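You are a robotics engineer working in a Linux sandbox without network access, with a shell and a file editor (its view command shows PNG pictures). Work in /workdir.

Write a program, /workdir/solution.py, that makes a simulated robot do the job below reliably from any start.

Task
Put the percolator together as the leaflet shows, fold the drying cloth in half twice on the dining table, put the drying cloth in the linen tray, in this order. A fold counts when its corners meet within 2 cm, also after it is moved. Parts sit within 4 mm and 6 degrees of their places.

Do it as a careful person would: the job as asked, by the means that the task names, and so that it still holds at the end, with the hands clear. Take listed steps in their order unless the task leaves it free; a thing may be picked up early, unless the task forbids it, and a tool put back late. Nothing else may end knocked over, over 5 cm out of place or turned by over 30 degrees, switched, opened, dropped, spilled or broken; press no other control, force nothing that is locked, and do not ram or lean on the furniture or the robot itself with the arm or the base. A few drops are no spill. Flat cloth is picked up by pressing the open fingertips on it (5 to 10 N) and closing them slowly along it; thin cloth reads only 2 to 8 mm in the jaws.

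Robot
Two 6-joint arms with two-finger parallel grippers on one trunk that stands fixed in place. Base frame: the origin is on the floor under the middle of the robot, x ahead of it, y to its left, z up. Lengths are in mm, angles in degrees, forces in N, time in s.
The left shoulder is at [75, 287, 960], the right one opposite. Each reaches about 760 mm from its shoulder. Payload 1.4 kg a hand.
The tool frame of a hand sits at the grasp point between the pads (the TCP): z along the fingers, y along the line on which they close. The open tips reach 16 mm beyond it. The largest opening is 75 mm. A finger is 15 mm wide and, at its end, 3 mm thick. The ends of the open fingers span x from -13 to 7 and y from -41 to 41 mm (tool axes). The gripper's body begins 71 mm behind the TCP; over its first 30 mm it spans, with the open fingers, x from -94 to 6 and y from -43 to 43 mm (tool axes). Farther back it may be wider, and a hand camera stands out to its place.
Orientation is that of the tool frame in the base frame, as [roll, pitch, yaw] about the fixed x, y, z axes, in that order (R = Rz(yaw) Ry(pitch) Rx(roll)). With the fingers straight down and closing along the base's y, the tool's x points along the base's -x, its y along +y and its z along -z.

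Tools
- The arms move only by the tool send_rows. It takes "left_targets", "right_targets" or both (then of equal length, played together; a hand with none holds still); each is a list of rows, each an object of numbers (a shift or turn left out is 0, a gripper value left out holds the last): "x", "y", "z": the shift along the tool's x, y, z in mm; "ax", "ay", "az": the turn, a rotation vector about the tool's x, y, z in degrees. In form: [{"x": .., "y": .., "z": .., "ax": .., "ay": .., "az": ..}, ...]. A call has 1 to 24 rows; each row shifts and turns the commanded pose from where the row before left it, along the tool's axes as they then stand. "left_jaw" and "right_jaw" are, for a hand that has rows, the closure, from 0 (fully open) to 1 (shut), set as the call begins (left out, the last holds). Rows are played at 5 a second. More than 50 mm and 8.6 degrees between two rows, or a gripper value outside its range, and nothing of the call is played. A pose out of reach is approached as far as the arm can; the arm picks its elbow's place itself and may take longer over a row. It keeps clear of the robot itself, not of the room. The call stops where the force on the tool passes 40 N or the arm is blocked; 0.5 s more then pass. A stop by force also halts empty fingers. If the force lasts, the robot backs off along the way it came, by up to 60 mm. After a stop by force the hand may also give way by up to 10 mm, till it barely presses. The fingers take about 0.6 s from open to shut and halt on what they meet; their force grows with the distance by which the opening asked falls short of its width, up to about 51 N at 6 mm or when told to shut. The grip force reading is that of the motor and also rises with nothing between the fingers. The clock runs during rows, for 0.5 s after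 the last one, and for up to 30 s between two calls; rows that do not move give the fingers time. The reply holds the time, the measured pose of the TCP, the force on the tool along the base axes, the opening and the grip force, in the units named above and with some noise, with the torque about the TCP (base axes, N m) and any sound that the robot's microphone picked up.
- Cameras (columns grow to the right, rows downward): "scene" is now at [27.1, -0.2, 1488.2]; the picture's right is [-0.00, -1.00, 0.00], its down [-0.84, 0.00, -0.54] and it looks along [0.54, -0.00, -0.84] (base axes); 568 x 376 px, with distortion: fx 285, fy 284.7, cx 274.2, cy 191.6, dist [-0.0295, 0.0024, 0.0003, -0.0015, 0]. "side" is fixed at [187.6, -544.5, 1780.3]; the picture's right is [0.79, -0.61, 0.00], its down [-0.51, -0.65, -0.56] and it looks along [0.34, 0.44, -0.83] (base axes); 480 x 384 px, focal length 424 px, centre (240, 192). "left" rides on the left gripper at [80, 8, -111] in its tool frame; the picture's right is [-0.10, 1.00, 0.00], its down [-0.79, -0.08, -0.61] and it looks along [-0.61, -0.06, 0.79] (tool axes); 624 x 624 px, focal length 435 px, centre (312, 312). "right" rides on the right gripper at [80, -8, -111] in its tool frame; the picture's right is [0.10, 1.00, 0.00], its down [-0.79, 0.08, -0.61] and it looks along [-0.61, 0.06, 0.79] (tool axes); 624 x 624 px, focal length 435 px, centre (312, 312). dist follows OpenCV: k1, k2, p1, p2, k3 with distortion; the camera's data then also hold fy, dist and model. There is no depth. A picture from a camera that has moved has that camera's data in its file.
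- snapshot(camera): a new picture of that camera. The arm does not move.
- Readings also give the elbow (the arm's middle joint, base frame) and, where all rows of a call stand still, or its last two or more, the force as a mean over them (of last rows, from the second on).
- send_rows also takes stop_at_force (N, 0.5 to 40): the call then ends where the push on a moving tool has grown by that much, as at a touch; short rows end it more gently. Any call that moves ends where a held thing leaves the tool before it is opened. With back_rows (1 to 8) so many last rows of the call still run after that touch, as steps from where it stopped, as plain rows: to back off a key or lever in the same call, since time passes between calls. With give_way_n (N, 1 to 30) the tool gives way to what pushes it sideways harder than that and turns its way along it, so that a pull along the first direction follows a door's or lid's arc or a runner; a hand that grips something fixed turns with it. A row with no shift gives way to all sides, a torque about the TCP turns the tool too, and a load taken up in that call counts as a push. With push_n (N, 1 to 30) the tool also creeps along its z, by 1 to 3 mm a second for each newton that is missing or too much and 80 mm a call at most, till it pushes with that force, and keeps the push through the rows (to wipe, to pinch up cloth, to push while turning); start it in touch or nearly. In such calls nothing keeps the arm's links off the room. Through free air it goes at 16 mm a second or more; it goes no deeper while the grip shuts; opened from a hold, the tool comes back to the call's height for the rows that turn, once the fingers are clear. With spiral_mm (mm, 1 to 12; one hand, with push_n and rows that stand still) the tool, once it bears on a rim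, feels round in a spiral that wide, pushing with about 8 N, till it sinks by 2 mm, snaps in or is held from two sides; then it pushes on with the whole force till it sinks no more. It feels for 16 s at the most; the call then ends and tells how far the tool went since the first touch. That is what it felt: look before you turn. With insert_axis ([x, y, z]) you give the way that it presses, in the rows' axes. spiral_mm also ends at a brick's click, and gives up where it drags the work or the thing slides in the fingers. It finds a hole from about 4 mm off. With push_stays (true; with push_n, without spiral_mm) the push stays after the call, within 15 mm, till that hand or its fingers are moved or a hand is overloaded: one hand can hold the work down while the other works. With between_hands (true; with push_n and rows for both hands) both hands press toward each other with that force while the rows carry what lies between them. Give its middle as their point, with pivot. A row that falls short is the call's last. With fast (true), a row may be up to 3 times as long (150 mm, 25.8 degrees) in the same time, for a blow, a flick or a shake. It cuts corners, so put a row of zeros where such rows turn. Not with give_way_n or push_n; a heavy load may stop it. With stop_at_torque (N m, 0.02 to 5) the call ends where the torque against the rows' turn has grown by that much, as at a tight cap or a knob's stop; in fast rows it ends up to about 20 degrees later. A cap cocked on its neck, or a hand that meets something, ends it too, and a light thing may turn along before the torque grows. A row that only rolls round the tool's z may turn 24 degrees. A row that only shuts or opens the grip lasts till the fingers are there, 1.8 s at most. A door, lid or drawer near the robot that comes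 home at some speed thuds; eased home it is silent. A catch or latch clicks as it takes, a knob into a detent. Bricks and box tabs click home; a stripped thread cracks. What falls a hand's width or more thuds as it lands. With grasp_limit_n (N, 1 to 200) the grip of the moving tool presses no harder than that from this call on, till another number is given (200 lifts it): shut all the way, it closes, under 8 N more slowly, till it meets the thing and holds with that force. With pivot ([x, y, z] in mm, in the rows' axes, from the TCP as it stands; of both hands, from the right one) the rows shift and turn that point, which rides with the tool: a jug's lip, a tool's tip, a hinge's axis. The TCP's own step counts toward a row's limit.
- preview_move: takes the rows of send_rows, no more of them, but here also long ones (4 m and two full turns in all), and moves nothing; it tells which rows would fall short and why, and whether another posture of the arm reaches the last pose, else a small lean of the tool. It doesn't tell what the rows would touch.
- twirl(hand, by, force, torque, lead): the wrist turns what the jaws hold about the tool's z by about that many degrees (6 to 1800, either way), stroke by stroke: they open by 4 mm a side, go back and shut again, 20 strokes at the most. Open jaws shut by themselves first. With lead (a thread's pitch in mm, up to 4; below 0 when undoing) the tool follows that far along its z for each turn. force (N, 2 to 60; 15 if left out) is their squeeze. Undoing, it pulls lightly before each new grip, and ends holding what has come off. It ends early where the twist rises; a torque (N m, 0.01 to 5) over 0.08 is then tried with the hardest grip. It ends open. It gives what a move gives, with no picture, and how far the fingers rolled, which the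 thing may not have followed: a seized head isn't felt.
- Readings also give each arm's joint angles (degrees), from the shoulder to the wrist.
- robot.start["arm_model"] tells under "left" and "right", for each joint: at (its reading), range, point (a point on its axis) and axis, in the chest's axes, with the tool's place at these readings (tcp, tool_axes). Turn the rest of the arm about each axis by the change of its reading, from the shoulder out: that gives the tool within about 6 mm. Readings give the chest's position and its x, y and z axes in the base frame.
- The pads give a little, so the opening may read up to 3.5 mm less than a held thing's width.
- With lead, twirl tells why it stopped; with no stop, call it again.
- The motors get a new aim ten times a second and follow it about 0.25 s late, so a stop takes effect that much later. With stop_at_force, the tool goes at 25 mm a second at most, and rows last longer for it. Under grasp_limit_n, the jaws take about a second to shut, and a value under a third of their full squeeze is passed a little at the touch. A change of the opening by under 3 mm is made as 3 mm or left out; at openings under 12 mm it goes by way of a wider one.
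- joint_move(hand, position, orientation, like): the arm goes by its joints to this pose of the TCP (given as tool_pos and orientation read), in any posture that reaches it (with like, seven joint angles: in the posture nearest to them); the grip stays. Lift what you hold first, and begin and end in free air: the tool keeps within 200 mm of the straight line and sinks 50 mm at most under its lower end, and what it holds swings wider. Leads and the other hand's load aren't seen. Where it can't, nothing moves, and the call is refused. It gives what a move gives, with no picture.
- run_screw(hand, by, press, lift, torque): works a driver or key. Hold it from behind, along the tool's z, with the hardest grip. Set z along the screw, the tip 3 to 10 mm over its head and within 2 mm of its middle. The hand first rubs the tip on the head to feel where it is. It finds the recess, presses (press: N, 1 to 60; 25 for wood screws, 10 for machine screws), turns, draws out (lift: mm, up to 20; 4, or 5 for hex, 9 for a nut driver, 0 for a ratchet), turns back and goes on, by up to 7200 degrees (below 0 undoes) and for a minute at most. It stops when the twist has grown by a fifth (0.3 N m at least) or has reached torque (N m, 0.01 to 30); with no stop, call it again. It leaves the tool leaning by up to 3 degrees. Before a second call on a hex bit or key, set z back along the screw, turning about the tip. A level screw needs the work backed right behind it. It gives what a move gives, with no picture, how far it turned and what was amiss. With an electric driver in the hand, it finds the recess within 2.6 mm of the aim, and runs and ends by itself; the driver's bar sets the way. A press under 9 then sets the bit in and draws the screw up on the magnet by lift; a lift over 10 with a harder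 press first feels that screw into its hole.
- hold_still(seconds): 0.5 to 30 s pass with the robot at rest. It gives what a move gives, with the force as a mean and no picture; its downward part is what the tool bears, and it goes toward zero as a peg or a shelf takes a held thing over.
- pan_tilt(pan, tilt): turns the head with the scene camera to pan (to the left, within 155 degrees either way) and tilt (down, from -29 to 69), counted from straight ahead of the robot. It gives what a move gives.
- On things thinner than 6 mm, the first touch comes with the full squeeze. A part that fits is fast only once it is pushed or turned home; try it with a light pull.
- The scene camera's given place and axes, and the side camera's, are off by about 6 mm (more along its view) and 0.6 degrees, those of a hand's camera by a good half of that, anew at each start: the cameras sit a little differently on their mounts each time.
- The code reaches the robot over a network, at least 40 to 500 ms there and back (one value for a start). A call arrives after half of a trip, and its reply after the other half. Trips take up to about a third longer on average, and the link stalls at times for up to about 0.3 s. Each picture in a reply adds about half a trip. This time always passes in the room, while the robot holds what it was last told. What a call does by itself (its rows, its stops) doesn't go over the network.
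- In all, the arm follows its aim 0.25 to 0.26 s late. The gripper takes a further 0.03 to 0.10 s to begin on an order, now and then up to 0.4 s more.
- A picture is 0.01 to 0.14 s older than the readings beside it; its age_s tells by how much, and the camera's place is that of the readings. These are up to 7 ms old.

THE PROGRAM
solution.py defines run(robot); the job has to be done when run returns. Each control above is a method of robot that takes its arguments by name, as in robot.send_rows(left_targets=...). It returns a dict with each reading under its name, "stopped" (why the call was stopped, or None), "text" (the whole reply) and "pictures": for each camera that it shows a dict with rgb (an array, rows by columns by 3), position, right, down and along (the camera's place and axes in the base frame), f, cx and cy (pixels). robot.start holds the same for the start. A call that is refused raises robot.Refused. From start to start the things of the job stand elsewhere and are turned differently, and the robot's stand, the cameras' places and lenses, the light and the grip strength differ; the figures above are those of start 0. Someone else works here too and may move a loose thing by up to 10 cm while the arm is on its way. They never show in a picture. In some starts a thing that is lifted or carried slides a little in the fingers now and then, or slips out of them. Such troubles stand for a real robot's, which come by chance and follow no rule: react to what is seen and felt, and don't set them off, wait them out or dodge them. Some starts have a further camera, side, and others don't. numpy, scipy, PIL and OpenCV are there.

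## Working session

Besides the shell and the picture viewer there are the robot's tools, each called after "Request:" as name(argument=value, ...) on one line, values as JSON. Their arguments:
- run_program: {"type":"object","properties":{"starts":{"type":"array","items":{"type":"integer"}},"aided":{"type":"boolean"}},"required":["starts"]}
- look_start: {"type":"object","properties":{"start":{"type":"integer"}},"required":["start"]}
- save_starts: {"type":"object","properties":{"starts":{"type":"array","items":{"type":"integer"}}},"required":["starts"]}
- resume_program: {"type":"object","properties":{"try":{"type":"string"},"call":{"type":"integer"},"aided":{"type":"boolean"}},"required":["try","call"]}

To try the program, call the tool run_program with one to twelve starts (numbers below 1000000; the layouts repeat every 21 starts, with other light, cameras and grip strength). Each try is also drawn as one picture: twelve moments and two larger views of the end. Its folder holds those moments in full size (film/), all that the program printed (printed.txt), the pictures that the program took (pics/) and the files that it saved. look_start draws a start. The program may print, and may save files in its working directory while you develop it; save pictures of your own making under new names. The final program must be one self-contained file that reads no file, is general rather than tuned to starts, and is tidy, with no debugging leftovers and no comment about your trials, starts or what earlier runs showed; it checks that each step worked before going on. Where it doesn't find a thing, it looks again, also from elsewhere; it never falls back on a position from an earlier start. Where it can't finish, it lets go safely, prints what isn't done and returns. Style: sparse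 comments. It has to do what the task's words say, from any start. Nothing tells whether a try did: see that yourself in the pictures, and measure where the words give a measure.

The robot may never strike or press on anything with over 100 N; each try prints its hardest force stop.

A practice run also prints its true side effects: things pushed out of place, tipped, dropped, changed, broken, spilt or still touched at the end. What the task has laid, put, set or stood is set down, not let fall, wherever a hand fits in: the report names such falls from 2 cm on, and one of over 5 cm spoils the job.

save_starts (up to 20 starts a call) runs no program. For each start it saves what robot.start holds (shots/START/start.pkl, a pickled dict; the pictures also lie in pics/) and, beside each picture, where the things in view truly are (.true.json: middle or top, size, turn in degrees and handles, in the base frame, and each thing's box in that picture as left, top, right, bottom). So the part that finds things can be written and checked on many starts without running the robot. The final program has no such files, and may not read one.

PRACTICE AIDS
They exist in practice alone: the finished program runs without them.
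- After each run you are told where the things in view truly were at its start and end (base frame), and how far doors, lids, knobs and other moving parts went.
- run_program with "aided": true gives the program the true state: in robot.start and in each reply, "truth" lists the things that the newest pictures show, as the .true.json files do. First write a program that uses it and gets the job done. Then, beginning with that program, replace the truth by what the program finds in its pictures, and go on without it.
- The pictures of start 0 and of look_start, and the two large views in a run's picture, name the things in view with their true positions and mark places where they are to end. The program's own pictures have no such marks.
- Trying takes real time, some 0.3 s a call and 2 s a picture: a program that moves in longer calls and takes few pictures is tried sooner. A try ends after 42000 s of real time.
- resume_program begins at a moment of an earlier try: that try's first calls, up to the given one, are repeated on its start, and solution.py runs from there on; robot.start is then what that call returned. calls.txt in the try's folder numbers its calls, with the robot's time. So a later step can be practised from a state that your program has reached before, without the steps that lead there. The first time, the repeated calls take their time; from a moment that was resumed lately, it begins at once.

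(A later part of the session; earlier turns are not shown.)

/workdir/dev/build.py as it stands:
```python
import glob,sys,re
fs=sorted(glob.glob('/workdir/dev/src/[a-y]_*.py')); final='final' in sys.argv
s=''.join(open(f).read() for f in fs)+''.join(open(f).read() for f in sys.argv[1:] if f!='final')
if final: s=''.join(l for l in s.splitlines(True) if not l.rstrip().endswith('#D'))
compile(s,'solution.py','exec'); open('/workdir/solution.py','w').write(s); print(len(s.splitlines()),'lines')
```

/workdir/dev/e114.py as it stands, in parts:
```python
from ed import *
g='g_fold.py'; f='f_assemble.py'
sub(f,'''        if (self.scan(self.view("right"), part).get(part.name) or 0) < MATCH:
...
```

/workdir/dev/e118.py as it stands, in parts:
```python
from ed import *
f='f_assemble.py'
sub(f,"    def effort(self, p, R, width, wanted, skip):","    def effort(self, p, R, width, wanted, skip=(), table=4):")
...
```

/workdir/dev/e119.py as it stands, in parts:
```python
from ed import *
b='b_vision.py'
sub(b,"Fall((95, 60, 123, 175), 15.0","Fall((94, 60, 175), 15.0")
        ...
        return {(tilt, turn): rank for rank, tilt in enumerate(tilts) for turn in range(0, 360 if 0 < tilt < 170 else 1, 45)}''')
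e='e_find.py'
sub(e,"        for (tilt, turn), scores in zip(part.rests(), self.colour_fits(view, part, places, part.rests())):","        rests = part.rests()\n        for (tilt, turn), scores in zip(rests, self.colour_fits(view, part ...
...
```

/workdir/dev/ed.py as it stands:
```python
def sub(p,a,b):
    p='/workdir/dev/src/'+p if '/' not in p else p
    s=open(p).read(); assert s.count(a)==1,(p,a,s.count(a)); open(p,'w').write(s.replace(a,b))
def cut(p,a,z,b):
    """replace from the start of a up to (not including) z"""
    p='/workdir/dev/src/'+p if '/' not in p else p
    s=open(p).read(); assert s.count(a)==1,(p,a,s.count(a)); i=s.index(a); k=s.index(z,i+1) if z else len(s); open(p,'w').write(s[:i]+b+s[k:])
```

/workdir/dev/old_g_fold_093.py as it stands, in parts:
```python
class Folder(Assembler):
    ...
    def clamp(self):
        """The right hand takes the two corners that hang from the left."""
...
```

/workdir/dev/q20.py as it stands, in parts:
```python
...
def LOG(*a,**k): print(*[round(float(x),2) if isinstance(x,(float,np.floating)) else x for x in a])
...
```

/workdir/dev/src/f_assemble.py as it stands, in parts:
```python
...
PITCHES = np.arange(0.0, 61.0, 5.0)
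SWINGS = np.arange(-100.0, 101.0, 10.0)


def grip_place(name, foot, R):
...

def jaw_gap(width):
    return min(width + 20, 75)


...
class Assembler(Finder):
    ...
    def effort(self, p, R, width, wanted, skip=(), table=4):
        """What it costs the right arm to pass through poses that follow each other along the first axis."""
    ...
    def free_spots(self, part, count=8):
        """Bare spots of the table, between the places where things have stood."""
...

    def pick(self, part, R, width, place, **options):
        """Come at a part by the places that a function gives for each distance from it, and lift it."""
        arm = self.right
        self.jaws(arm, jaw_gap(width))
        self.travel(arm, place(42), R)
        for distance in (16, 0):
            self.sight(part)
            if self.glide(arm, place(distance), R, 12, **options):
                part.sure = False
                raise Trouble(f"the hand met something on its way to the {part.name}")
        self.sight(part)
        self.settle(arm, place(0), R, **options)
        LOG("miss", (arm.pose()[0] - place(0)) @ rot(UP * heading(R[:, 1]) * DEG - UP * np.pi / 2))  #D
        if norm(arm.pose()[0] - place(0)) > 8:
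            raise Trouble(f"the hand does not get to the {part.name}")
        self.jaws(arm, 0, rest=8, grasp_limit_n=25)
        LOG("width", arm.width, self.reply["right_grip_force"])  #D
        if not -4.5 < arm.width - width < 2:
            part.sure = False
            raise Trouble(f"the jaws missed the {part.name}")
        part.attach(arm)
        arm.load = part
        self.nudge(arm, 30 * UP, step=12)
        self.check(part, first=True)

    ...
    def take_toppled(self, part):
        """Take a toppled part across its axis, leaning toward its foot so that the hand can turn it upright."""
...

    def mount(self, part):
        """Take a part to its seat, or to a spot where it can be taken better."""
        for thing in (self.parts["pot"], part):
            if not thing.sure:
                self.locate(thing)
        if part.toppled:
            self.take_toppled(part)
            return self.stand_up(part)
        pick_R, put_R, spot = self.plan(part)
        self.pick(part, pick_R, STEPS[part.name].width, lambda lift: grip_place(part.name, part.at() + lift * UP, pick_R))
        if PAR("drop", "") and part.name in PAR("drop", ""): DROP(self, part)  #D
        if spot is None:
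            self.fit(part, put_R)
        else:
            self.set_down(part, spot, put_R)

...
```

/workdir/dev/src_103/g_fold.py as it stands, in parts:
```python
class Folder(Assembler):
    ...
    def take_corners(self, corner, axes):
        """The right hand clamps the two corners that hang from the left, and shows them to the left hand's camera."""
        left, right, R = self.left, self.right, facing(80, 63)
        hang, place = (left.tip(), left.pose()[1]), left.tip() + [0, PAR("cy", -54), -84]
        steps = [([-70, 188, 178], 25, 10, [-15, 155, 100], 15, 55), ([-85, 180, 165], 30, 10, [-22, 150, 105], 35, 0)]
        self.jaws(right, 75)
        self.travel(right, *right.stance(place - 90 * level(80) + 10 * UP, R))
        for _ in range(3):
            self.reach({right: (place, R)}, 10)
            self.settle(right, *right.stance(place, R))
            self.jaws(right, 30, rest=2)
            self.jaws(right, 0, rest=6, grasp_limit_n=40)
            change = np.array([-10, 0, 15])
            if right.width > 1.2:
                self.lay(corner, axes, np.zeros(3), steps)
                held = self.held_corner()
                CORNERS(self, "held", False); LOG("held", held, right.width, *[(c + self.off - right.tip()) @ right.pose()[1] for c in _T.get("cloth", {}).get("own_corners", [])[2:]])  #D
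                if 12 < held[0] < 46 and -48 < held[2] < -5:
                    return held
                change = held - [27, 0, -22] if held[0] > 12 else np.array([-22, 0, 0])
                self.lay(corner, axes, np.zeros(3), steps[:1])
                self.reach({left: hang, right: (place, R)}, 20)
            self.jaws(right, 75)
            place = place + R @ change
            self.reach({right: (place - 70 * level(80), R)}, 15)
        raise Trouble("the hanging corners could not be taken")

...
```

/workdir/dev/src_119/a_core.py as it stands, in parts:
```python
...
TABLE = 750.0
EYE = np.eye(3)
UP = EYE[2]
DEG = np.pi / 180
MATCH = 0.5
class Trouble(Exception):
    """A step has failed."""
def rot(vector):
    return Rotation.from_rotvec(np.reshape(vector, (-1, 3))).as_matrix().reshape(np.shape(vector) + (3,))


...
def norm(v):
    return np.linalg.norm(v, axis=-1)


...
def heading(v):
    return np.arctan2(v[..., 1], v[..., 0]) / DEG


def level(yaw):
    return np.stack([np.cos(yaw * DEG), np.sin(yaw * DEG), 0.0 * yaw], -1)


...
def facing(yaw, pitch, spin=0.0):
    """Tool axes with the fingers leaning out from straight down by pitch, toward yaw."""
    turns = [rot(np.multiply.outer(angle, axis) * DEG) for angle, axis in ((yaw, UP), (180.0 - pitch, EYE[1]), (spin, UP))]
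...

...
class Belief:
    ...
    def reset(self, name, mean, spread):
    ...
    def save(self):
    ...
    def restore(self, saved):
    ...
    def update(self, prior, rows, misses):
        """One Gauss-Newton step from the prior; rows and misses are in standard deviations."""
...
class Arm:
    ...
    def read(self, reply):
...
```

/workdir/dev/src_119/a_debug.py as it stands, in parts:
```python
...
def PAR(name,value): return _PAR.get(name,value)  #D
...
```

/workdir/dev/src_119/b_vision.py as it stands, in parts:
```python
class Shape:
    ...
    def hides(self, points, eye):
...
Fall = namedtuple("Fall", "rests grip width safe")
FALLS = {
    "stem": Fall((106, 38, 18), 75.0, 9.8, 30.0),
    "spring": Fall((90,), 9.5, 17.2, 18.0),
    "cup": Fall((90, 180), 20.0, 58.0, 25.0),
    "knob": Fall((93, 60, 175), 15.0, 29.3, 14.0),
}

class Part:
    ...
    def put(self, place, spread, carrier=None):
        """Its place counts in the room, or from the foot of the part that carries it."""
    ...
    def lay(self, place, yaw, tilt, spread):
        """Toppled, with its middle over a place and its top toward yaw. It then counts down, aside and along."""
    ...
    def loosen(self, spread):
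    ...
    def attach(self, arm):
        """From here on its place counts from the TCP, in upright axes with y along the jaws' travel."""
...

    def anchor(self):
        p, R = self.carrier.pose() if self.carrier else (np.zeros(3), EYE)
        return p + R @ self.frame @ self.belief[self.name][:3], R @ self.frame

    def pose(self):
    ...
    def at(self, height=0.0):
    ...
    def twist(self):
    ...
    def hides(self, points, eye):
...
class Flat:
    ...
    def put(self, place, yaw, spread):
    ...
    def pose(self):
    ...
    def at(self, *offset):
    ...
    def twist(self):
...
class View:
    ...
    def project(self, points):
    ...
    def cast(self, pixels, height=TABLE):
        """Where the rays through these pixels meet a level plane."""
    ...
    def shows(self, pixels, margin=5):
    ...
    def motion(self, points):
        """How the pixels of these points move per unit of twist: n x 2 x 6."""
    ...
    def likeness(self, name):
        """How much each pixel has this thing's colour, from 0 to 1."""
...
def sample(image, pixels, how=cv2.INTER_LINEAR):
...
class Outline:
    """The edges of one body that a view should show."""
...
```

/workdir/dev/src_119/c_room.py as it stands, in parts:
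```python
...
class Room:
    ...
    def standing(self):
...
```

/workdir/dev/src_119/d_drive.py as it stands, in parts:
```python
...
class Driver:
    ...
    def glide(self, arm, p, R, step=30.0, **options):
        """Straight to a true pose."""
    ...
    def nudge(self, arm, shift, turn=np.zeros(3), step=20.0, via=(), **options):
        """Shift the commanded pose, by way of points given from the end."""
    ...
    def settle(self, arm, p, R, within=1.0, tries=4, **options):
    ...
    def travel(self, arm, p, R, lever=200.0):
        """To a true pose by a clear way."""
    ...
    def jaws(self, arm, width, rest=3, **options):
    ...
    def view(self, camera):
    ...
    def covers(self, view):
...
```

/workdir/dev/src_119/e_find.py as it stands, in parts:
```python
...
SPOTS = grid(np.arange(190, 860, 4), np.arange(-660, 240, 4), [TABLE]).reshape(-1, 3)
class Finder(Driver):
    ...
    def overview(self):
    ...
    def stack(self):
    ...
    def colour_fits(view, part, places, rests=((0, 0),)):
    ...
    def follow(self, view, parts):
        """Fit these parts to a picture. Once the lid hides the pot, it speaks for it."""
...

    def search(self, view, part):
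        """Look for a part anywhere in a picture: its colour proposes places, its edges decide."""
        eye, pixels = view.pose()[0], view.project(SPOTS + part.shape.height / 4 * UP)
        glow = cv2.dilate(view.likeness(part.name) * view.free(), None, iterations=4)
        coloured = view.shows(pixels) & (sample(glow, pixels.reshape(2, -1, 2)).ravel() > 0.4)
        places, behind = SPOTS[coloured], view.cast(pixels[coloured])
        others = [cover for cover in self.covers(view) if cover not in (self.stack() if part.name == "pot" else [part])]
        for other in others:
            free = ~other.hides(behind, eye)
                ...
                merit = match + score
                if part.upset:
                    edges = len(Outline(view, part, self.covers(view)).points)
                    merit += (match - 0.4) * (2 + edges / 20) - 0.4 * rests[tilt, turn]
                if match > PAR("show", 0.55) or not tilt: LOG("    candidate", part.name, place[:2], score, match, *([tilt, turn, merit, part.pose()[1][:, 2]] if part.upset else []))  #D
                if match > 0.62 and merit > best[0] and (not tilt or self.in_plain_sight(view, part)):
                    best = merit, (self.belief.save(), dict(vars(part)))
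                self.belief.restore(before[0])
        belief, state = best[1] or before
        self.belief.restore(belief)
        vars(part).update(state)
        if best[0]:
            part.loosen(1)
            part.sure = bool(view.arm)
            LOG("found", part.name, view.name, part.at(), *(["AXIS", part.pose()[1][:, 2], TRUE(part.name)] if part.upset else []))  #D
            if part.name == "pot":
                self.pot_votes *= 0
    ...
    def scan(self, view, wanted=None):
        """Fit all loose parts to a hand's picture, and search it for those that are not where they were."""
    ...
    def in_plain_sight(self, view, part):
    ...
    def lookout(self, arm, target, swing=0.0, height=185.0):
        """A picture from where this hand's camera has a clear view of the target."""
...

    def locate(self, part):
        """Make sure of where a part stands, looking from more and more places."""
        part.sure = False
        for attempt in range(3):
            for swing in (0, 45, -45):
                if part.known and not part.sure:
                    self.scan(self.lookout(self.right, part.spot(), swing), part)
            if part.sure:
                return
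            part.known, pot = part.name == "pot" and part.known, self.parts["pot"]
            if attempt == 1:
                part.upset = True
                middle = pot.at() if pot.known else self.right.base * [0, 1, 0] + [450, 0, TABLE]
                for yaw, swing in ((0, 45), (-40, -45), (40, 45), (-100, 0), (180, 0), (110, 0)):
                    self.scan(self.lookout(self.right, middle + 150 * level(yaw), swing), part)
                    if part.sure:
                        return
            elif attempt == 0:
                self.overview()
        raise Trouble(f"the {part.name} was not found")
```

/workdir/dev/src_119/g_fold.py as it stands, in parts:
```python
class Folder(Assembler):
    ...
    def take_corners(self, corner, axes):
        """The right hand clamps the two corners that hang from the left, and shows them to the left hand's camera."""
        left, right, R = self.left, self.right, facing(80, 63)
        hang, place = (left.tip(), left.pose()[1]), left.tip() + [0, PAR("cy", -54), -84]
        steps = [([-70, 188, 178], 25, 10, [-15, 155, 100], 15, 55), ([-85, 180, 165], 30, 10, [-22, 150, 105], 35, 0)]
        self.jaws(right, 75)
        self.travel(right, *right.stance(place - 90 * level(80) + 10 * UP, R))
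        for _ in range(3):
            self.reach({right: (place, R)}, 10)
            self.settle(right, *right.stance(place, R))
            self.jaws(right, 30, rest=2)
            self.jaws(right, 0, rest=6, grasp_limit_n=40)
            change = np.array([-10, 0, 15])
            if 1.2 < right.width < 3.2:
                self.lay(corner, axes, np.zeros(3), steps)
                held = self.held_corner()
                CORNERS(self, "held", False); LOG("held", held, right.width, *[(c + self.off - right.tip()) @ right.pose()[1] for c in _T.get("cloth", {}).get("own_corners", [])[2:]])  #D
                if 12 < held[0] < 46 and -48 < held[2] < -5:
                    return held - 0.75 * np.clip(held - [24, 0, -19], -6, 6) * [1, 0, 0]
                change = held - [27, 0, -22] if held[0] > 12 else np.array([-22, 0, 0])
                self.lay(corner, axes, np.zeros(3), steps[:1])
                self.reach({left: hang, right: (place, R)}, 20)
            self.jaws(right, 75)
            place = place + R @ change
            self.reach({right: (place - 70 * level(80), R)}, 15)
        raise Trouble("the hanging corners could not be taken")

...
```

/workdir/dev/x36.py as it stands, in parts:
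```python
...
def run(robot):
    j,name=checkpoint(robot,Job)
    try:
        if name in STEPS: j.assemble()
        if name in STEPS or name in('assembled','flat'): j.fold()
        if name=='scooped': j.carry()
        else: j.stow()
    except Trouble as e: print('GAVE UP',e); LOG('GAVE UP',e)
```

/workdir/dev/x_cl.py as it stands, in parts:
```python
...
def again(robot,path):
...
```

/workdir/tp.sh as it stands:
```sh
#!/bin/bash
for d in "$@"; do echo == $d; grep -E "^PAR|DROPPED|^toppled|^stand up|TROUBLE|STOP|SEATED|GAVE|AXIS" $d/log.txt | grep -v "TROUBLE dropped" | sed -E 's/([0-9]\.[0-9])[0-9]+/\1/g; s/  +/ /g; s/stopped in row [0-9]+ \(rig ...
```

View /workdir/pics/m.png

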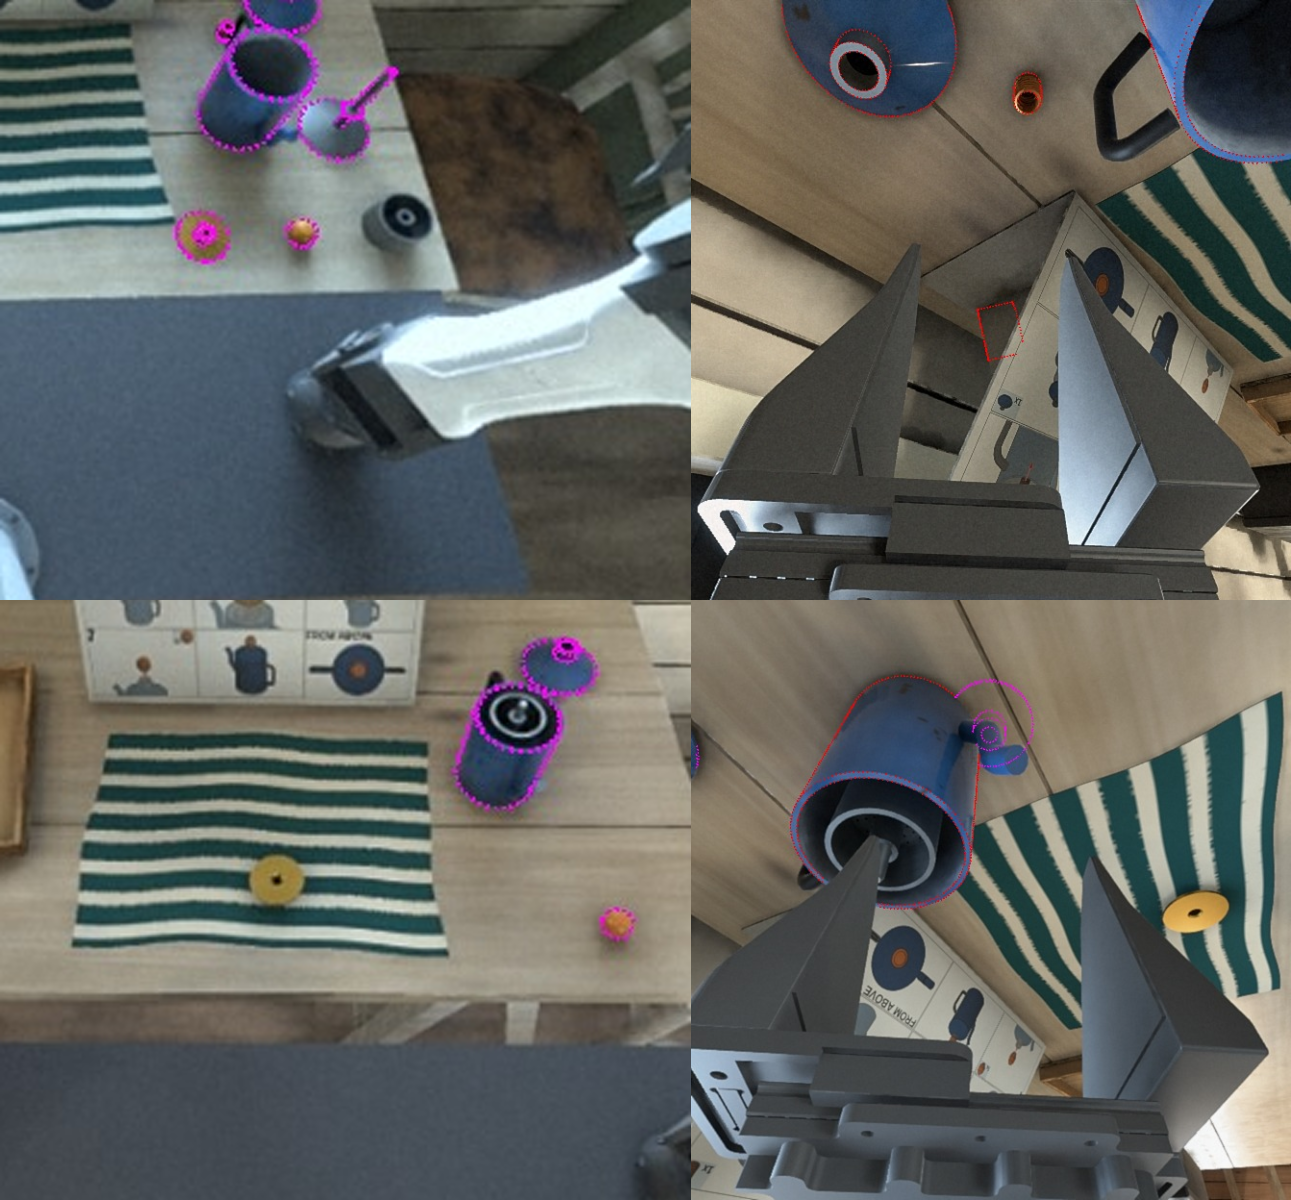

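```bash
cd /workdir/dev && python3 - <<'E'
from ed import *
sub('b_vision.py','''    "knob": Fall((93, 60, 175), 15.0, 29.3, 14.0),
''','''    "plate": Fall((180,), 1.5, 3.1, 60.0),
    "knob": Fall((93, 60, 175), 15.0, 29.3, 14.0),
''')
sub('b_vision.py','''    def anchor(self):''','''    def clamp(self, arm):
        """It rides in a hand that holds its rim by the faces, with its top toward the lower finger."""
        axis = -np.sign(arm.R[2, 1]) * EYE[1]
        self.carrier, self.frame, self.pivot = arm, np.c_[UP, np.cross(axis, UP), axis], FALLS[self.name].grip
        self.belief.reset(self.name, [self.shape.radius, 0, 0, 0, 0], np.zeros(5))

    def anchor(self):''')
cut('e_find.py','    def search(self, view, part):','        belief, state = best[1] or before','''    def proposals(self, view, part):
        """Where a picture shows a part's colour: the score, the place and the rest for each, the best first."""
        eye, pixels = view.pose()[0], view.project(SPOTS + part.shape.height / 4 * UP)
        glow = cv2.dilate(view.likeness(part.name) * view.free(), None, iterations=4)
        coloured = view.shows(pixels) & (sample(glow, pixels.reshape(2, -1, 2)).ravel() > 0.4)
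        places, behind = SPOTS[coloured], view.cast(pixels[coloured])
        others = [cover for cover in self.covers(view) if cover not in (self.stack() if part.name == "pot" else [part])]
        for other in others:
            free = ~other.hides(behind, eye)
            if other in self.room.standing():
                free &= norm((places - other.at())[:, :2]) > other.shape.radius + part.shape.radius * (not part.upset) - 8
            elif other is self.room.leaflet:
                free &= other.distance(places) > -4
            places, behind = places[free], behind[free]
        rests, found = part.rests() if len(places) else {}, []
        for rest, scores in zip(rests, self.colour_fits(view, part, places, rests)):
            for _ in range(2 if rest[0] else 4):
                place, score = places[scores.argmax()], scores.max()
                if score > (0.5 - 0.1 * bool(rest[0]) if view.arm else 0.3):
                    scores[norm(places - place) < part.shape.radius + 12] = 0
                    found.append((score, place, rest))
        return sorted(found, key=lambda proposal: -proposal[0])

    def search(self, view, part):
        """Look for a part anywhere in a picture: its colour proposes places, its edges decide."""
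        eye, before, best = view.pose()[0], (self.belief.save(), dict(vars(part))), (0, None)
        for score, place, (tilt, turn) in self.proposals(view, part):
            if tilt:
                part.lay(place, heading(place - eye) + turn, tilt, 40)
            else:
                part.put(place, 40)
            middle = part.at(part.shape.height / 2)
            sight = view.motion(middle[None])[0] @ (part.twist() - view.twist()) / (2 + part.shape.height / (8 if tilt else 40))
            self.belief.update(self.belief.save(), sight * norm(middle - eye) / view.f, np.zeros(2))
            match = self.follow(view, [part])[part.name] or 0
            if tilt and match > MATCH:
                part.loosen(3)
                match = self.follow(view, [part])[part.name] or 0
            merit = match + score
            if part.upset:
                edges = len(Outline(view, part, self.covers(view)).points)
                merit += (match - 0.4) * (2 + edges / 20) - 0.4 * part.rests()[tilt, turn]
            if match > PAR("show", 0.55) or not tilt: LOG("    candidate", part.name, place[:2], score, match, *([tilt, turn, merit, part.pose()[1][:, 2]] if part.upset else []))  #D
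            if match > 0.62 and merit > best[0] and (not tilt or self.in_plain_sight(view, part)):
                best = merit, (self.belief.save(), dict(vars(part)))
            self.belief.restore(before[0])
''')
s=open('src/e_find.py').read(); s=s[:s.index('    def locate(self, part):')]+'''    def hunt(self, part):
        """Spots to look at for a part, and from which side: where it was, where its colour shows, all round the pot."""
        pot, seen = self.parts["pot"], []
        for fresh in (False, True):
            if fresh:
                self.overview()
            for swing in (0, 45, -45) if part.known else ():
                yield part.spot(), swing
            part.known = part is pot and part.known
        for score, place, _ in self.proposals(self.scene, part):
            if score > 0.4 and len(seen) < 3 and all(norm(place - other) > 70 for other in seen):
                seen.append(place)
                yield place, 0
        part.upset = True
        middle = pot.at() if pot.known else self.right.base * [0, 1, 0] + [450, 0, TABLE]
        for yaw, swing in ((0, 45), (-40, -45), (40, 45), (-100, 0), (180, 0), (110, 0)):
            yield middle + 150 * level(yaw), swing
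        for place in seen:
            yield place, -30

    def locate(self, part):
        """Make sure of where a part stands, looking from more and more places."""
        part.sure = False
        for spot, swing in self.hunt(part):
            self.scan(self.lookout(self.right, spot, swing), part)
            if part.sure:
                return
        raise Trouble(f"the {part.name} was not found")
'''
open('src/e_find.py','w').write(s)
cut('f_assemble.py','    def pick(self, part, R, width, place, **options):','        part.attach(arm)','''    def grasp(self, part, R, opening, width, place, **options):
        """Come at a part by the places that a function gives for each distance from it, and shut the jaws on it."""
        arm = self.right
        self.jaws(arm, opening)
        self.travel(arm, place(42), R)
        for distance in (16, 0):
            self.sight(part)
            if self.glide(arm, place(distance), R, 12, **options):
                part.sure = False
                raise Trouble(f"the hand met something on its way to the {part.name}")
        self.sight(part)
        self.settle(arm, place(0), R, **options)
        LOG("miss", (arm.pose()[0] - place(0)) @ rot(UP * heading(R[:, 1]) * DEG - UP * np.pi / 2))  #D
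        if norm(arm.pose()[0] - place(0)) > 8:
            raise Trouble(f"the hand does not get to the {part.name}")
        self.jaws(arm, 0, rest=8, grasp_limit_n=25)
        LOG("width", arm.width, self.reply["right_grip_force"])  #D
        if not max(width - 4.5, 1) < arm.width < width + 2:
            part.sure = False
            raise Trouble(f"the jaws missed the {part.name}")

    def pick(self, part, R, width, place, **options):
        arm = self.right
        self.grasp(part, R, jaw_gap(width), width, place, **options)
''')
sub('f_assemble.py','''    def mount(self, part):''','''    def rim_stance(self, spot, spin, skip):
        """The cost and the tool axes of the best stance in which the jaws, one over the other, meet a plate at this spot."""
        R = facing(heading(spot - self.right.base) + SWINGS, 60, spin)
        cost = self.effort(np.array([rim_place(spot, R, distance) for distance in (0, 16, 42)]), R, RIM_GAP, 10, skip, 20)
        return cost.min(), R[(cost + 0.05 * np.abs(SWINGS)).argmin()]

    def turn_over(self, part):
        """Pinch the upturned plate's rim by its faces, roll the hand over and lay the plate down again."""
        arm, choices = self.right, []
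        for spin in (-90, 90):
            take_cost, take_R = self.rim_stance(part.spot(), spin, [part])
            for spot in self.free_spots(part, 5):
                put_cost, put_R = self.rim_stance(spot, -spin, [part])
                choices.append((take_cost + put_cost, take_R, put_R, spot))
        cost, take_R, put_R, spot = min(choices, key=lambda choice: choice[0], default=[np.inf] * 4)
        LOG("toppled plate", [round(c[0]) for c in choices], spot, heading(take_R[:, 2]), heading(put_R[:, 2]))  #D
        if cost > 190:
            raise Trouble(f"the upturned {part.name} is out of reach")
        self.grasp(part, take_R, RIM_GAP, FALLS[part.name].width, lambda back: rim_place(part.spot(), take_R, back), stop_at_force=12)
        part.clamp(arm)
        arm.load = part
        self.nudge(arm, 45 * UP, step=12)
        self.travel(arm, rim_place(spot, put_R, 0) + 30 * UP, put_R)
        self.settle(arm, rim_place(spot, put_R, 0), put_R, within=1.5, stop_at_force=8)
        for width in (18, 32, RIM_GAP):
            self.jaws(arm, width, rest=2)
        arm.load, part.sure = None, False
        part.put(spot, 10)
        for distance in (16, 42):
            self.glide(arm, rim_place(spot, put_R, distance), put_R, 10)

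    def mount(self, part):''')
sub('f_assemble.py','''        if part.toppled:
            self.take_toppled(part)''','''        if part.toppled and part.name == "plate":
            return self.turn_over(part)
        if part.toppled:
            self.take_toppled(part)''')
sub('f_assemble.py','''def jaw_gap(width):''','''def rim_place(spot, R, distance):
    """The TCP's place on its way to an upturned plate: first down, then level, so that one finger goes under the rim."""
    back, rise = (np.interp(distance, [0, 16, 42], values) for values in ([6, 32, 32], [24.5, 24.5, 65]))
    return spot + rise * UP - back * level(heading(R[..., 2])) - 16 * R[..., 2]


def jaw_gap(width):''')
sub('f_assemble.py','''SWINGS = np.arange(-100.0, 101.0, 10.0)
''','''SWINGS = np.arange(-100.0, 101.0, 10.0)
RIM_GAP = 46.0
''')
sub('g_fold.py','if 1.2 < right.width < 3.2:','if right.width > 1.2:')
E
python3 build.py x39.py; python3 q20.py plate 119_start154:161 119_start154:165 118_start11:248 118_start11:254 2>&1 | cut -c1-150; python3 q20.py cup 119_start158:22
```

```text
2269 lines
119_start154:161
    candidate plate [362.  24.] 0.69 0.87 180 0 4.23 [-0.    0.01 -1.  ]
    candidate plate [362.  44.] 0.68 0.32 0 0 0.35 [0. 0. 1.]
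found plate right [364.93  22.95 764.43] AXIS [-0.    0.01 -1.  ] [359.0, 21.0, 1.0] tilt 180
time 0.2
119_start154:165
    candidate plate [370.  28.] 0.76 0.43 0 0 1.38 [0. 0. 1.]
    candidate plate [366.  24.] 0.74 0.87 180 0 3.03 [ 0.14  0.01 -0.99]
found plate scene [363.45  26.44 764.06] AXIS [ 0.14  0.01 -0.99] [359.0, 21.0, 1.0] tilt 180
time 0.1
118_start11:248
    candidate plate [ 306. -300.] 0.88 0.82 180 0 5.36 [ 0.05 -0.   -1.  ]
    candidate plate [ 310. -296.] 0.87 0.28 0 0 -0.37 [0. 0. 1.]
found plate right [ 308.24 -298.11  764.13] AXIS [ 0.05 -0.   -1.  ] [310.0, -296.0, 0.0] tilt 180
time 0.2
118_start11:254
    candidate plate [ 314. -300.] 0.9 0.61 0 0 2.63 [-0.  0.  1.]
    candidate plate [ 310. -296.] 0.9 0.97 180 0 3.64 [ 0.02 -0.02 -1.  ]
found plate scene [ 307.97 -294.58  764.22] AXIS [ 0.02 -0.02 -1.  ] [310.0, -296.0, 0.0] tilt 180
time 0.1
119_start158:22
time 0.1
```

Request:
resume_program(try="119_start154", call=157, aided=true)

```text
start 154: the program ran to its end; ended at 292 s after 53 calls; force stops 0; side effects: none; picture: runs/120_start154/film.png
truly, at the start (base frame, mm): coffee pot middle [507.0, -241.0, 807.0], turned 8.0 degrees; pump stem middle [419.0, -374.0, 815.0], turned -141.0 degrees; copper spring middle [511.0, -331.0, 760.0], turned -95.0 degrees; coffee filter cup middle [290.0, -418.0, 770.0], turned 31.0 degrees; spreader plate middle [337.0, -225.0, 757.0], turned -59.0 degrees; coffee pot lid middle [678.0, -346.0, 773.0], turned -96.0 degrees; amber knob middle [310.0, -342.0, 765.0], turned -154.0 degrees; drying cloth middle [425.0, 41.0, 751.0], its own corners [[276.0, -164.0, 751.0], [558.0, -166.0, 751.0], [567.0, 237.0, 751.0], [285.0, 239.0, 751.0]], 100% lying open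; dining table top [521.0, 30.0, 750.0], turned -90.0 degrees; linen tray top [513.0, 429.0, 757.0], turned -82.0 degrees
truly, at the end (base frame, mm): coffee pot middle [507.0, -241.0, 807.0], turned 8.0 degrees; pump stem middle [510.0, -240.0, 819.0], turned -116.0 degrees; copper spring middle [510.0, -241.0, 815.0], turned -84.0 degrees; coffee filter cup middle [510.0, -241.0, 845.0], turned 76.0 degrees; spreader plate middle [510.0, -241.0, 872.0], turned 76.0 degrees; coffee pot lid middle [678.0, -346.0, 773.0], turned -96.0 degrees; amber knob middle [310.0, -342.0, 765.0], turned -154.0 degrees; drying cloth middle [425.0, 41.0, 751.0], its own corners [[277.0, -163.0, 751.0], [557.0, -166.0, 751.0], [567.0, 237.0, 751.0], [285.0, 239.0, 751.0]], 100% lying open; dining table top [521.0, 30.0, 750.0], turned -90.0 degrees; linen tray top [513.0, 429.0, 757.0], turned -82.0 degrees; leaflet middle [710.0, 58.0, 883.0], turned -91.0 degrees; linen tray middle [513.0, 429.0, 765.0], turned -82.0 degrees
```

Request:
resume_program(try="118_start11", call=246, aided=true)

```text
start 11: the program ran to its end; ended at 545 s after 64 calls; force stops 0; side effects: none; picture: runs/121_start11/film.png
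truly, at the start (base frame, mm): coffee pot middle [409.0, -320.0, 807.0], turned 5.0 degrees; pump stem middle [387.0, -435.0, 815.0], turned -87.0 degrees; copper spring middle [530.0, -322.0, 760.0], turned -108.0 degrees; coffee filter cup middle [260.0, -467.0, 770.0], turned -25.0 degrees; spreader plate middle [255.0, -256.0, 757.0], turned -78.0 degrees; coffee pot lid middle [578.0, -406.0, 773.0], turned -170.0 degrees; amber knob middle [251.0, -361.0, 765.0], turned -64.0 degrees; drying cloth middle [401.0, -11.0, 751.0], its own corners [[270.0, -227.0, 751.0], [551.0, -206.0, 751.0], [525.0, 196.0, 751.0], [245.0, 174.0, 751.0]], 100% lying open; dining table top [471.0, -20.0, 750.0], turned -90.0 degrees; linen tray top [441.0, 362.0, 757.0], turned -91.0 degrees; linen tray middle [441.0, 362.0, 765.0], turned -91.0 degrees
truly, at the end (base frame, mm): coffee pot middle [409.0, -320.0, 807.0], turned 5.0 degrees; pump stem middle [412.0, -320.0, 819.0], turned -62.0 degrees; copper spring middle [412.0, -320.0, 815.0], turned 90.0 degrees; coffee filter cup middle [412.0, -320.0, 845.0], turned -56.0 degrees; spreader plate middle [412.0, -320.0, 872.0], turned 19.0 degrees; coffee pot lid middle [578.0, -406.0, 773.0], turned -170.0 degrees; amber knob middle [246.0, -360.0, 765.0], turned -65.0 degrees; drying cloth middle [401.0, -11.0, 751.0], its own corners [[270.0, -227.0, 751.0], [551.0, -206.0, 751.0], [525.0, 196.0, 751.0], [245.0, 174.0, 751.0]], 100% lying open; dining table top [471.0, -20.0, 750.0], turned -90.0 degrees; linen tray top [441.0, 362.0, 757.0], turned -91.0 degrees; leaflet middle [654.0, -23.0, 883.0], turned -91.0 degrees; linen tray middle [441.0, 362.0, 765.0], turned -91.0 degrees
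```

```bash
cd /workdir && ./tp.sh runs/12[01]_*; for d in runs/12[01]_*; do sed -n '/^toppled/,/^KEEP/p' $d/log.txt | cut -c1-130 | head -40; done
```

```text
== runs/120_start154
PAR 154 {}
found plate right [365.1 24.4 764.3] AXIS [-0. 0.0 -1. ] [359.0, 21.0, 1.0] tilt 180
toppled plate [0, 0, 0, 0, 6, 2, 0, 0, 1, 0] [ 422.2 -373.6 750. ] 66.7 8.5
found plate right [ 425.9 -371.1 750.0] AXIS [ 0. -0. 1.] [424.0, -372.0, 0.0] tilt 0
SEATED plate [3.0, 0.0, 115.0] tilt 0
== runs/121_start11
PAR 11 {}
found plate right [ 309.9 -295.5 764.4] AXIS [ 0.0 -0. -1. ] [310.0, -296.0, 0.0] tilt 180
toppled plate [0, 0, 0, 0, 0, 418, 418, 422, 418, 418] [ 335.2 -447.5 750.0] -79.0 51.7
TROUBLE the plate is not where it was
found plate right [ 308.4 -294.5 764.4] AXIS [ 0.0 -0. -1. ] [308.0, -295.0, 0.0] tilt 180
toppled plate [0, 0, 0, 0, 0, 418, 418, 418, 426, 418] [ 335.2 -447.5 750.0] -78.8 51.7
found plate right [ 342.1 -440.6 750.0] AXIS [ 0. -0. 1.] [342.0, -440.0, 0.0] tilt 0
SEATED plate [3.0, 0.0, 115.0] tilt 0
toppled plate [0, 0, 0, 0, 6, 2, 0, 0, 1, 0] [ 422.29 -373.66  750.  ] 66.75 8.51
   t 216.0 r [ 437.8 -254.9  935.7] [-0.7 -0.9  0.9] [-0.5  0.   0.2] 46.0
route 0 4 1.2 [20. 20.]
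   t 220.3 r [348.4 -18.4 824.5] [ 1.4 -0.7  1.5] [-0.3 -0.9  1. ] 46.0
  v164 right plate:0.80
   t 223.1 r [343.6 -17.4 782.8] [-1.8 -0.4  0.2] [-0.6 -0.4  0.9] 46.0
  v166 right plate:0.78
   t 225.2 r [354.4   7.7 783.4] [-0.4  0.4  0.9] [ 0.5  0.7 -0.6] 46.0
  v168 right plate:0.52
miss [ 0.17 -0.34 -0.11]
   t 229.9 r [353.5   8.9 782.3] [-1.  1. -0.] [-0.1 -1.   0.8] 2.4
width 2.4 28.2
   t 231.5 r [352.8   7.2 824.5] [-1.5 -0.9 -2.6] [ 0.9 -0.3 -0.7] 2.4
route 4 11 0.0 [20. 20.]
   t 238.0 r [ 381.8 -276.9  927.9] [-2.7 -1.  -3.7] [-1.  -0.8 -1. ] 2.5
   t 242.2 r [ 401.1 -377.7  812.7] [-1.5 -1.1  0.2] [0.5 0.  0.7] 2.5
   t 244.2 r [ 403.1 -374.7  780.9] [-1.2  0.6 -1.5] [0.3 0.5 0. ] 2.5
   t 245.2 r [ 402.8 -376.4  781. ] [-1.1  0.9 -3. ] [ 0.5 -0.4 -0.3] 2.5
   t 246.2 r [ 402.4 -377.4  781.9] [-1.3  0.1 -3.6] [-0.4 -0.1 -1.1] 2.5
   t 247.5 r [ 403.  -377.7  782.4] [-0.7 -0.2 -3. ] [-0.3  0.5 -0.5] 18.4
   t 248.7 r [ 403.5 -377.7  783.2] [-0.2 -0.2 -2.3] [-0.1 -0.3 -1.1] 32.5
   t 249.9 r [ 403.6 -378.2  784.2] [-0.1 -0.7 -1.3] [ 1.1  0.7 -0.5] 45.4
   t 251.3 r [ 376.7 -380.8  781.3] [-0.2 -0.4 -1.2] [ 0.   0.9 -0.7] 45.4
   t 253.2 r [ 376.2 -380.3  823.3] [-0.7  0.1  0.3] [ 0.2 -0.2 -1.3] 45.4
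KEEP plate call 180
toppled plate [0, 0, 0, 0, 0, 418, 418, 422, 418, 418] [ 335.29 -447.51  750.01] -79.03 51.78
   t 434.4 r [ 291.9 -276.2  935.4] [ 0.   0.6 -0.2] [ 0.8  0.5 -0.6] 45.5
route 0 0 2.3 [20. 20.]
   t 437.7 r [ 300.6 -250.4  823. ] [-0.9  0.1  0. ] [-0.8 -0.5 -0.3] 45.5
  v251 right pot:0.95 plate:0.95 knob:0.75
   t 441.2 r [ 300.4 -250.4  783.4] [-0.2 -1.   0.9] [-0.3 -1.3  1.3] 45.5
  v253 right pot:0.90 plate:0.88 knob:0.78
   t 444.0 r [ 303.2 -274.   781.5] [-1.5  0.3 -1. ] [ 0.2  0.3 -0.3] 45.5
DOUBT plate 0.33
    candidate plate [ 298. -284.] 0.71 0.59 180 0 4.2 [-0.02 -0.01 -1.  ]
    candidate plate [ 306. -292.] 0.69 0.28 0 0 -1.6 [0. 0. 1.]
  v255 right pot:0.81 plate:0.33 knob:0.65
TROUBLE the plate is not where it was
   t 446.4 r [ 303.  -273.3  781. ] [-1.5  0.3 -0.9] [ 0.5  0.4 -0.6] 45.5
   t 449.0 r [ 304.1 -273.5  890.4] [-0.6 -0.2 -1.4] [-0.6  0.2  0.6] 45.5
KEEP plate call 257
toppled plate [0, 0, 0, 0, 0, 418, 418, 418, 426, 418] [ 335.29 -447.51  750.01] -78.8 51.78
   t 455.3 r [ 276.3 -294.3  935.7] [ 0.8 -0.4  0.2] [0.3 0.2 0.2] 45.5
route 0 0 0.5 [20. 20.]
   t 458.8 r [ 299.6 -249.7  823.2] [-0.1 -0.2  0.2] [ 0.   0.1 -0.4] 45.5
  v262 right pot:0.95 plate:0.94 knob:0.76
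   t 462.2 r [ 298.4 -248.6  784.5] [-0.1 -0.5  2. ] [ 0.  -1.1  0.4] 45.5
  v264 right pot:0.91 plate:0.97 knob:0.75
   t 465.0 r [ 301.9 -273.2  781.5] [-1.3  0.2 -1. ] [ 1.3  1.3 -0.5] 45.5
  v266 right pot:0.84 plate:0.95 knob:0.68
   t 467.1 r [ 303.9 -274.   782.8] [-1.1  0.8 -1.4] [0.4 0.9 0.4] 45.5
miss [ 0.41 -0.11  0.31]
   t 471.6 r [ 305.2 -274.1  783.5] [ 0.2  0.8 -0.7] [ 0.3  0.9 -0.3] 2.6
width 2.6 24.6
   t 473.4 r [ 303.9 -275.   826.5] [-1.1 -0.4 -2.8] [-0.2  0.8 -0.8] 2.6
route 8 11 0.3 [-1.99 15.24]
   t 480.1 r [ 245.9 -335.7  942.7] [-0.6 -0.3 -1.4] [-0.6  0.2 -0.6] 2.6
   t 484.7 r [ 321.8 -464.6  812.7] [-1.2 -1.5  0.2] [-0.8  0.8  0.2] 2.6
   t 486.9 r [ 323.4 -463.3  782.7] [-0.8 -1.7  0.5] [-0.5  1.2  0.7] 2.6
   t 488.4 r [ 324.3 -462.   782.8] [ 0.1 -0.4  0.5] [-0.1 -0.1 -0.4] 17.6
   t 489.8 r [ 324.6 -462.   782.6] [ 0.4 -0.4  0.3] [-0.4  0.  -0.9] 31.7
   t 491.3 r [ 324.6 -462.2  782.5] [ 0.4 -0.6  0.2] [-0.4  0.  -0.9] 45.6
   t 492.9 r [ 308.  -483.4  783.7] [1.1 0.1 1.2] [-0.3  0.9  0.3] 45.6
   t 494.9 r [ 307.3 -483.3  820.5] [ 0.4  0.3 -2.5] [ 0.2  0.1 -0.2] 45.6
KEEP plate call 277
```

```bash
cd /workdir/dev && sed -i "s/        if name=='scooped': j.carry()/        if name=='turned': j.turn=lambda:None; j.fold_again()\n        if name=='scooped': j.carry()/" x36.py && python3 build.py x36.py
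```

```text
2266 lines
```

Request:
resume_program(try="119_start157", call=371, aided=true)

```text
start 157: the program crashed; ended at 536 s after 1 calls; force stops 0; side effects: drying towel is still touched; picture: runs/122_start157/film.png
truly, at the start (base frame, mm): coffee pot middle [439.0, -165.0, 807.0], turned 0.0 degrees; pump stem middle [533.0, -307.0, 815.0], turned -88.0 degrees; copper spring middle [610.0, -173.0, 760.0], turned -75.0 degrees; coffee filter cup middle [391.0, -300.0, 770.0], turned 173.0 degrees; spreader plate middle [302.0, -123.0, 757.0], turned -76.0 degrees; coffee pot lid middle [706.0, -254.0, 773.0], turned 8.0 degrees; amber knob middle [279.0, -277.0, 765.0], turned -35.0 degrees; drying cloth middle [429.0, 120.0, 751.0], its own corners [[288.0, -89.0, 751.0], [569.0, -82.0, 751.0], [564.0, 321.0, 751.0], [283.0, 313.0, 751.0]], 100% lying open; dining table top [521.0, 130.0, 750.0], turned -90.0 degrees; linen tray top [520.0, 511.0, 757.0], turned -93.0 degrees; leaflet middle [693.0, 163.0, 883.0], turned -86.0 degrees
truly, at the end (base frame, mm): coffee pot middle [439.0, -165.0, 807.0], turned 0.0 degrees; pump stem middle [441.0, -166.0, 819.0], turned -69.0 degrees; copper spring middle [442.0, -166.0, 815.0], turned -103.0 degrees; coffee filter cup middle [441.0, -165.0, 845.0], turned -168.0 degrees; spreader plate middle [442.0, -166.0, 872.0], turned -169.0 degrees; coffee pot lid middle [441.0, -165.0, 881.0], turned 33.0 degrees; amber knob middle [441.0, -165.0, 910.0], turned 52.0 degrees; drying cloth middle [406.0, 197.0, 815.0], its own corners [[436.0, 53.0, 751.0], [439.0, 59.0, 753.0], [438.0, 176.0, 832.0], [439.0, 170.0, 834.0]], 26% lying open; dining table top [521.0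, 130.0, 750.0], turned -90.0 degrees; linen tray top [520.0, 511.0, 757.0], turned -93.0 degrees; leaflet middle [693.0, 163.0, 883.0], turned -86.0 degrees; linen tray middle [520.0, 511.0, 765.0], turned -93.0 degrees
Traceback (most recent call last):
  File "solution.py", line 2263, in run
    if name=='turned': j.turn=lambda:None; j.fold_again()
                                           ~~~~~~~~~~~~^^
  File "solution.py", line 2032, in fold_again
    corner, axes = self.find_flap(self.view("scene"), 1, left.tip() + [5, -200, 0], 3)
                                  ~~~~~~~~~^^^^^^^^^
  File "solution.py", line 1138, in view
    NOTE(reply); STATE(self, camera, reply["pictures"][camera])  #D
                 ~~~~~^^^^^^^^^^^^^^^^^^^^^^^^^^^^^^^^^^^^^^^^^
  File "solution.py", line 296, in STATE
    d={k:v for k,v in vars(job).items() if k not in('robot','reply','scene')}; _dump((d,camera,{k:v for k,v in picture.items() if k!='rgb'},dict(_T)),f's{_LOG[2]:03d}.pkl')  #D
                                                                               ~~~~~^^^^^^^^^^^^^^^^^^^^^^^^^^^^^^^^^^^^^^^^^^^^^^^^^^^^^^^^^^^^^^^^^^^^^^^^^^^^^^^^^^^^^^^^
  File "solution.py", line 285, in _dump
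    P(open(path,'wb')).dump(obj)  #D
    ~~~~~~~~~~~~~~~~~~~~~~~^^^^^
AttributeError: Can't get local object 'run.<locals>.<lambda>'
```

```bash
cd /workdir && W=700 ./sm.sh runs/122_* runs/119_start1{48,49,50,51,52,53,55,56}; sed -n '/KEEP knob/,/SEATED knob/p' runs/119_start157/log.txt | grep -E "KEEP|TROUBLE|STOP|AXIS|^toppled|^stand|DOUBT" | cut -c1-140
```

```text
122_start157: 
119_start148: flanks [121 113 118 116] -0.0|turned [-3 -6 -2]|held [26 0. -14] 2.5|gap 17|gap 18|folded 10 rel [[-3 -9 -2] [-1 -2 1] [1 -5 3]]|at 45| grip 3.8|lifted 10|RESULT 11 rel [[11 -1 -2] [2 2 1] [2 4 3]]|

119_start149: flanks [120 116 119 116] 0.05|turned [-5 -6 -2]|held [28 0. -21] 2.9|gap 22|gap 23|folded 12 rel [[-4 -9 -2] [3 -1 1] [5 -3 3]]|at 47| grip 4.0|lifted 14|RESULT 14 rel [[8 -6 -2] [7 0 1] [2 6 3]]|

119_start150: flanks [121 114 117 116] -0.23|turned [-6 -7 -2]|held [30 0. -18] 2.6|gap 18|gap 18|folded 12 rel [[-4 -10 -2] [4 -2 1] [5 -6 3]]|at 47| grip 4.0|lifted 14|RESULT 15 rel [[9 -4 -2] [2 5 1] [0 7 2]]|

119_start151: flanks [120 116 119 116] -0.05|turned [-6 -6 -2]|held [26 0. -13] 2.8|gap 10|gap 13|folded 13 rel [[-5 -9 -2] [-4 -11 -1] [-2 -13 1]]|at 48| grip 3.8|lifted 12|RESULT 15 rel [[6 -6 -2] [12 -8 -2] [10 -3 4]]|

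119_start152: flanks [121 116 119 116] -0.14|turned [-5 -6 -2]|held [30 0. -19] 2.5|gap 13|gap 15|folded 11 rel [[-5 -10 -2] [-1 -7 1] [4 -7 3]]|at 43| grip 3.8|lifted 14|RESULT 13 rel [[11 -4 -2] [6 1 1] [3 5 2]]|

119_start153: flanks [120 113 118 116] 0.05|turned [-7 -5 -2]|held [29 0. -23] 2.4|gap 30|gap 31|folded 13 rel [[-6 -11 -2] [-2 1 1] [1 -5 3]]|at 50| grip 4.0|lifted 14|RESULT 13 rel [[9 -5 -2] [-1 -1 1] [1 4 3]]|

119_start155: flanks [121 115 120 116] 0.08|turned [-4 -6 -2]|held [20 0. -17] 2.6|gap 25|gap 23|folded 9 rel [[-4 -8 -2] [-3 -3 1] [-1 -6 2]]|at 38| grip 3.9|lifted 10|RESULT 10 rel [[9 -4 -2] [7 -1 1] [8 0 2]]|

119_start156: flanks [121 115 120 115] 0.25|turned [-4 -7 -2]|held [23 0. -17] 2.7|gap 19|gap 17|folded 11 rel [[-4 -9 -2] [3 -1 1] [5 -9 3]]|at 45| grip 4.2|lifted 14|RESULT 14 rel [[9 -2 -2] [0 5 1] [0 7 3]]|

KEEP knob call 234
STOP stopped in row 11 (right hand): the held thing left the tool; the commanded pose is now the measured one
TROUBLE the right arm was stopped on its way: stopped in row 11 (right hand): the held thing left the tool; the commanded pose is now the me
KEEP knob call 248
found knob right [ 362.71 -233.71  750.  ] AXIS [ 0. -0.  1.] [360.0, -233.0, 0.0] tilt 0
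DOUBT knob 0.39
TROUBLE the knob is not where it was
KEEP knob call 257
found knob right [ 361.7  -232.93  750.  ] AXIS [ 0. -0.  1.] [360.0, -233.0, 0.0] tilt 0
DOUBT knob 0.43
TROUBLE the knob is not where it was
KEEP knob call 266
found knob right [ 361.65 -233.02  750.  ] AXIS [ 0. -0.  1.] [360.0, -233.0, 0.0] tilt 0
DOUBT knob 0.49
TROUBLE the knob is not where it was
KEEP knob call 277
found knob right [ 361.74 -232.82  750.  ] AXIS [-0. -0.  1.] [360.0, -233.0, 0.0] tilt 0
DOUBT knob 0.5
TROUBLE the knob is not where it was
KEEP knob call 286
found knob right [ 361.61 -232.81  750.  ] AXIS [ 0. -0.  1.] [360.0, -233.0, 0.0] tilt 0
DOUBT knob 0.43
TROUBLE the knob is not where it was
KEEP knob call 295
found knob right [ 346.4  -236.64  765.97] AXIS [ 0.97  0.23 -0.09] [360.0, -233.0, 0.0] tilt 0
found knob right [ 360.83 -233.2   750.  ] AXIS [-0. -0.  1.] [360.0, -233.0, 0.0] tilt 0
TROUBLE the knob is standing after all
KEEP knob call 301
```

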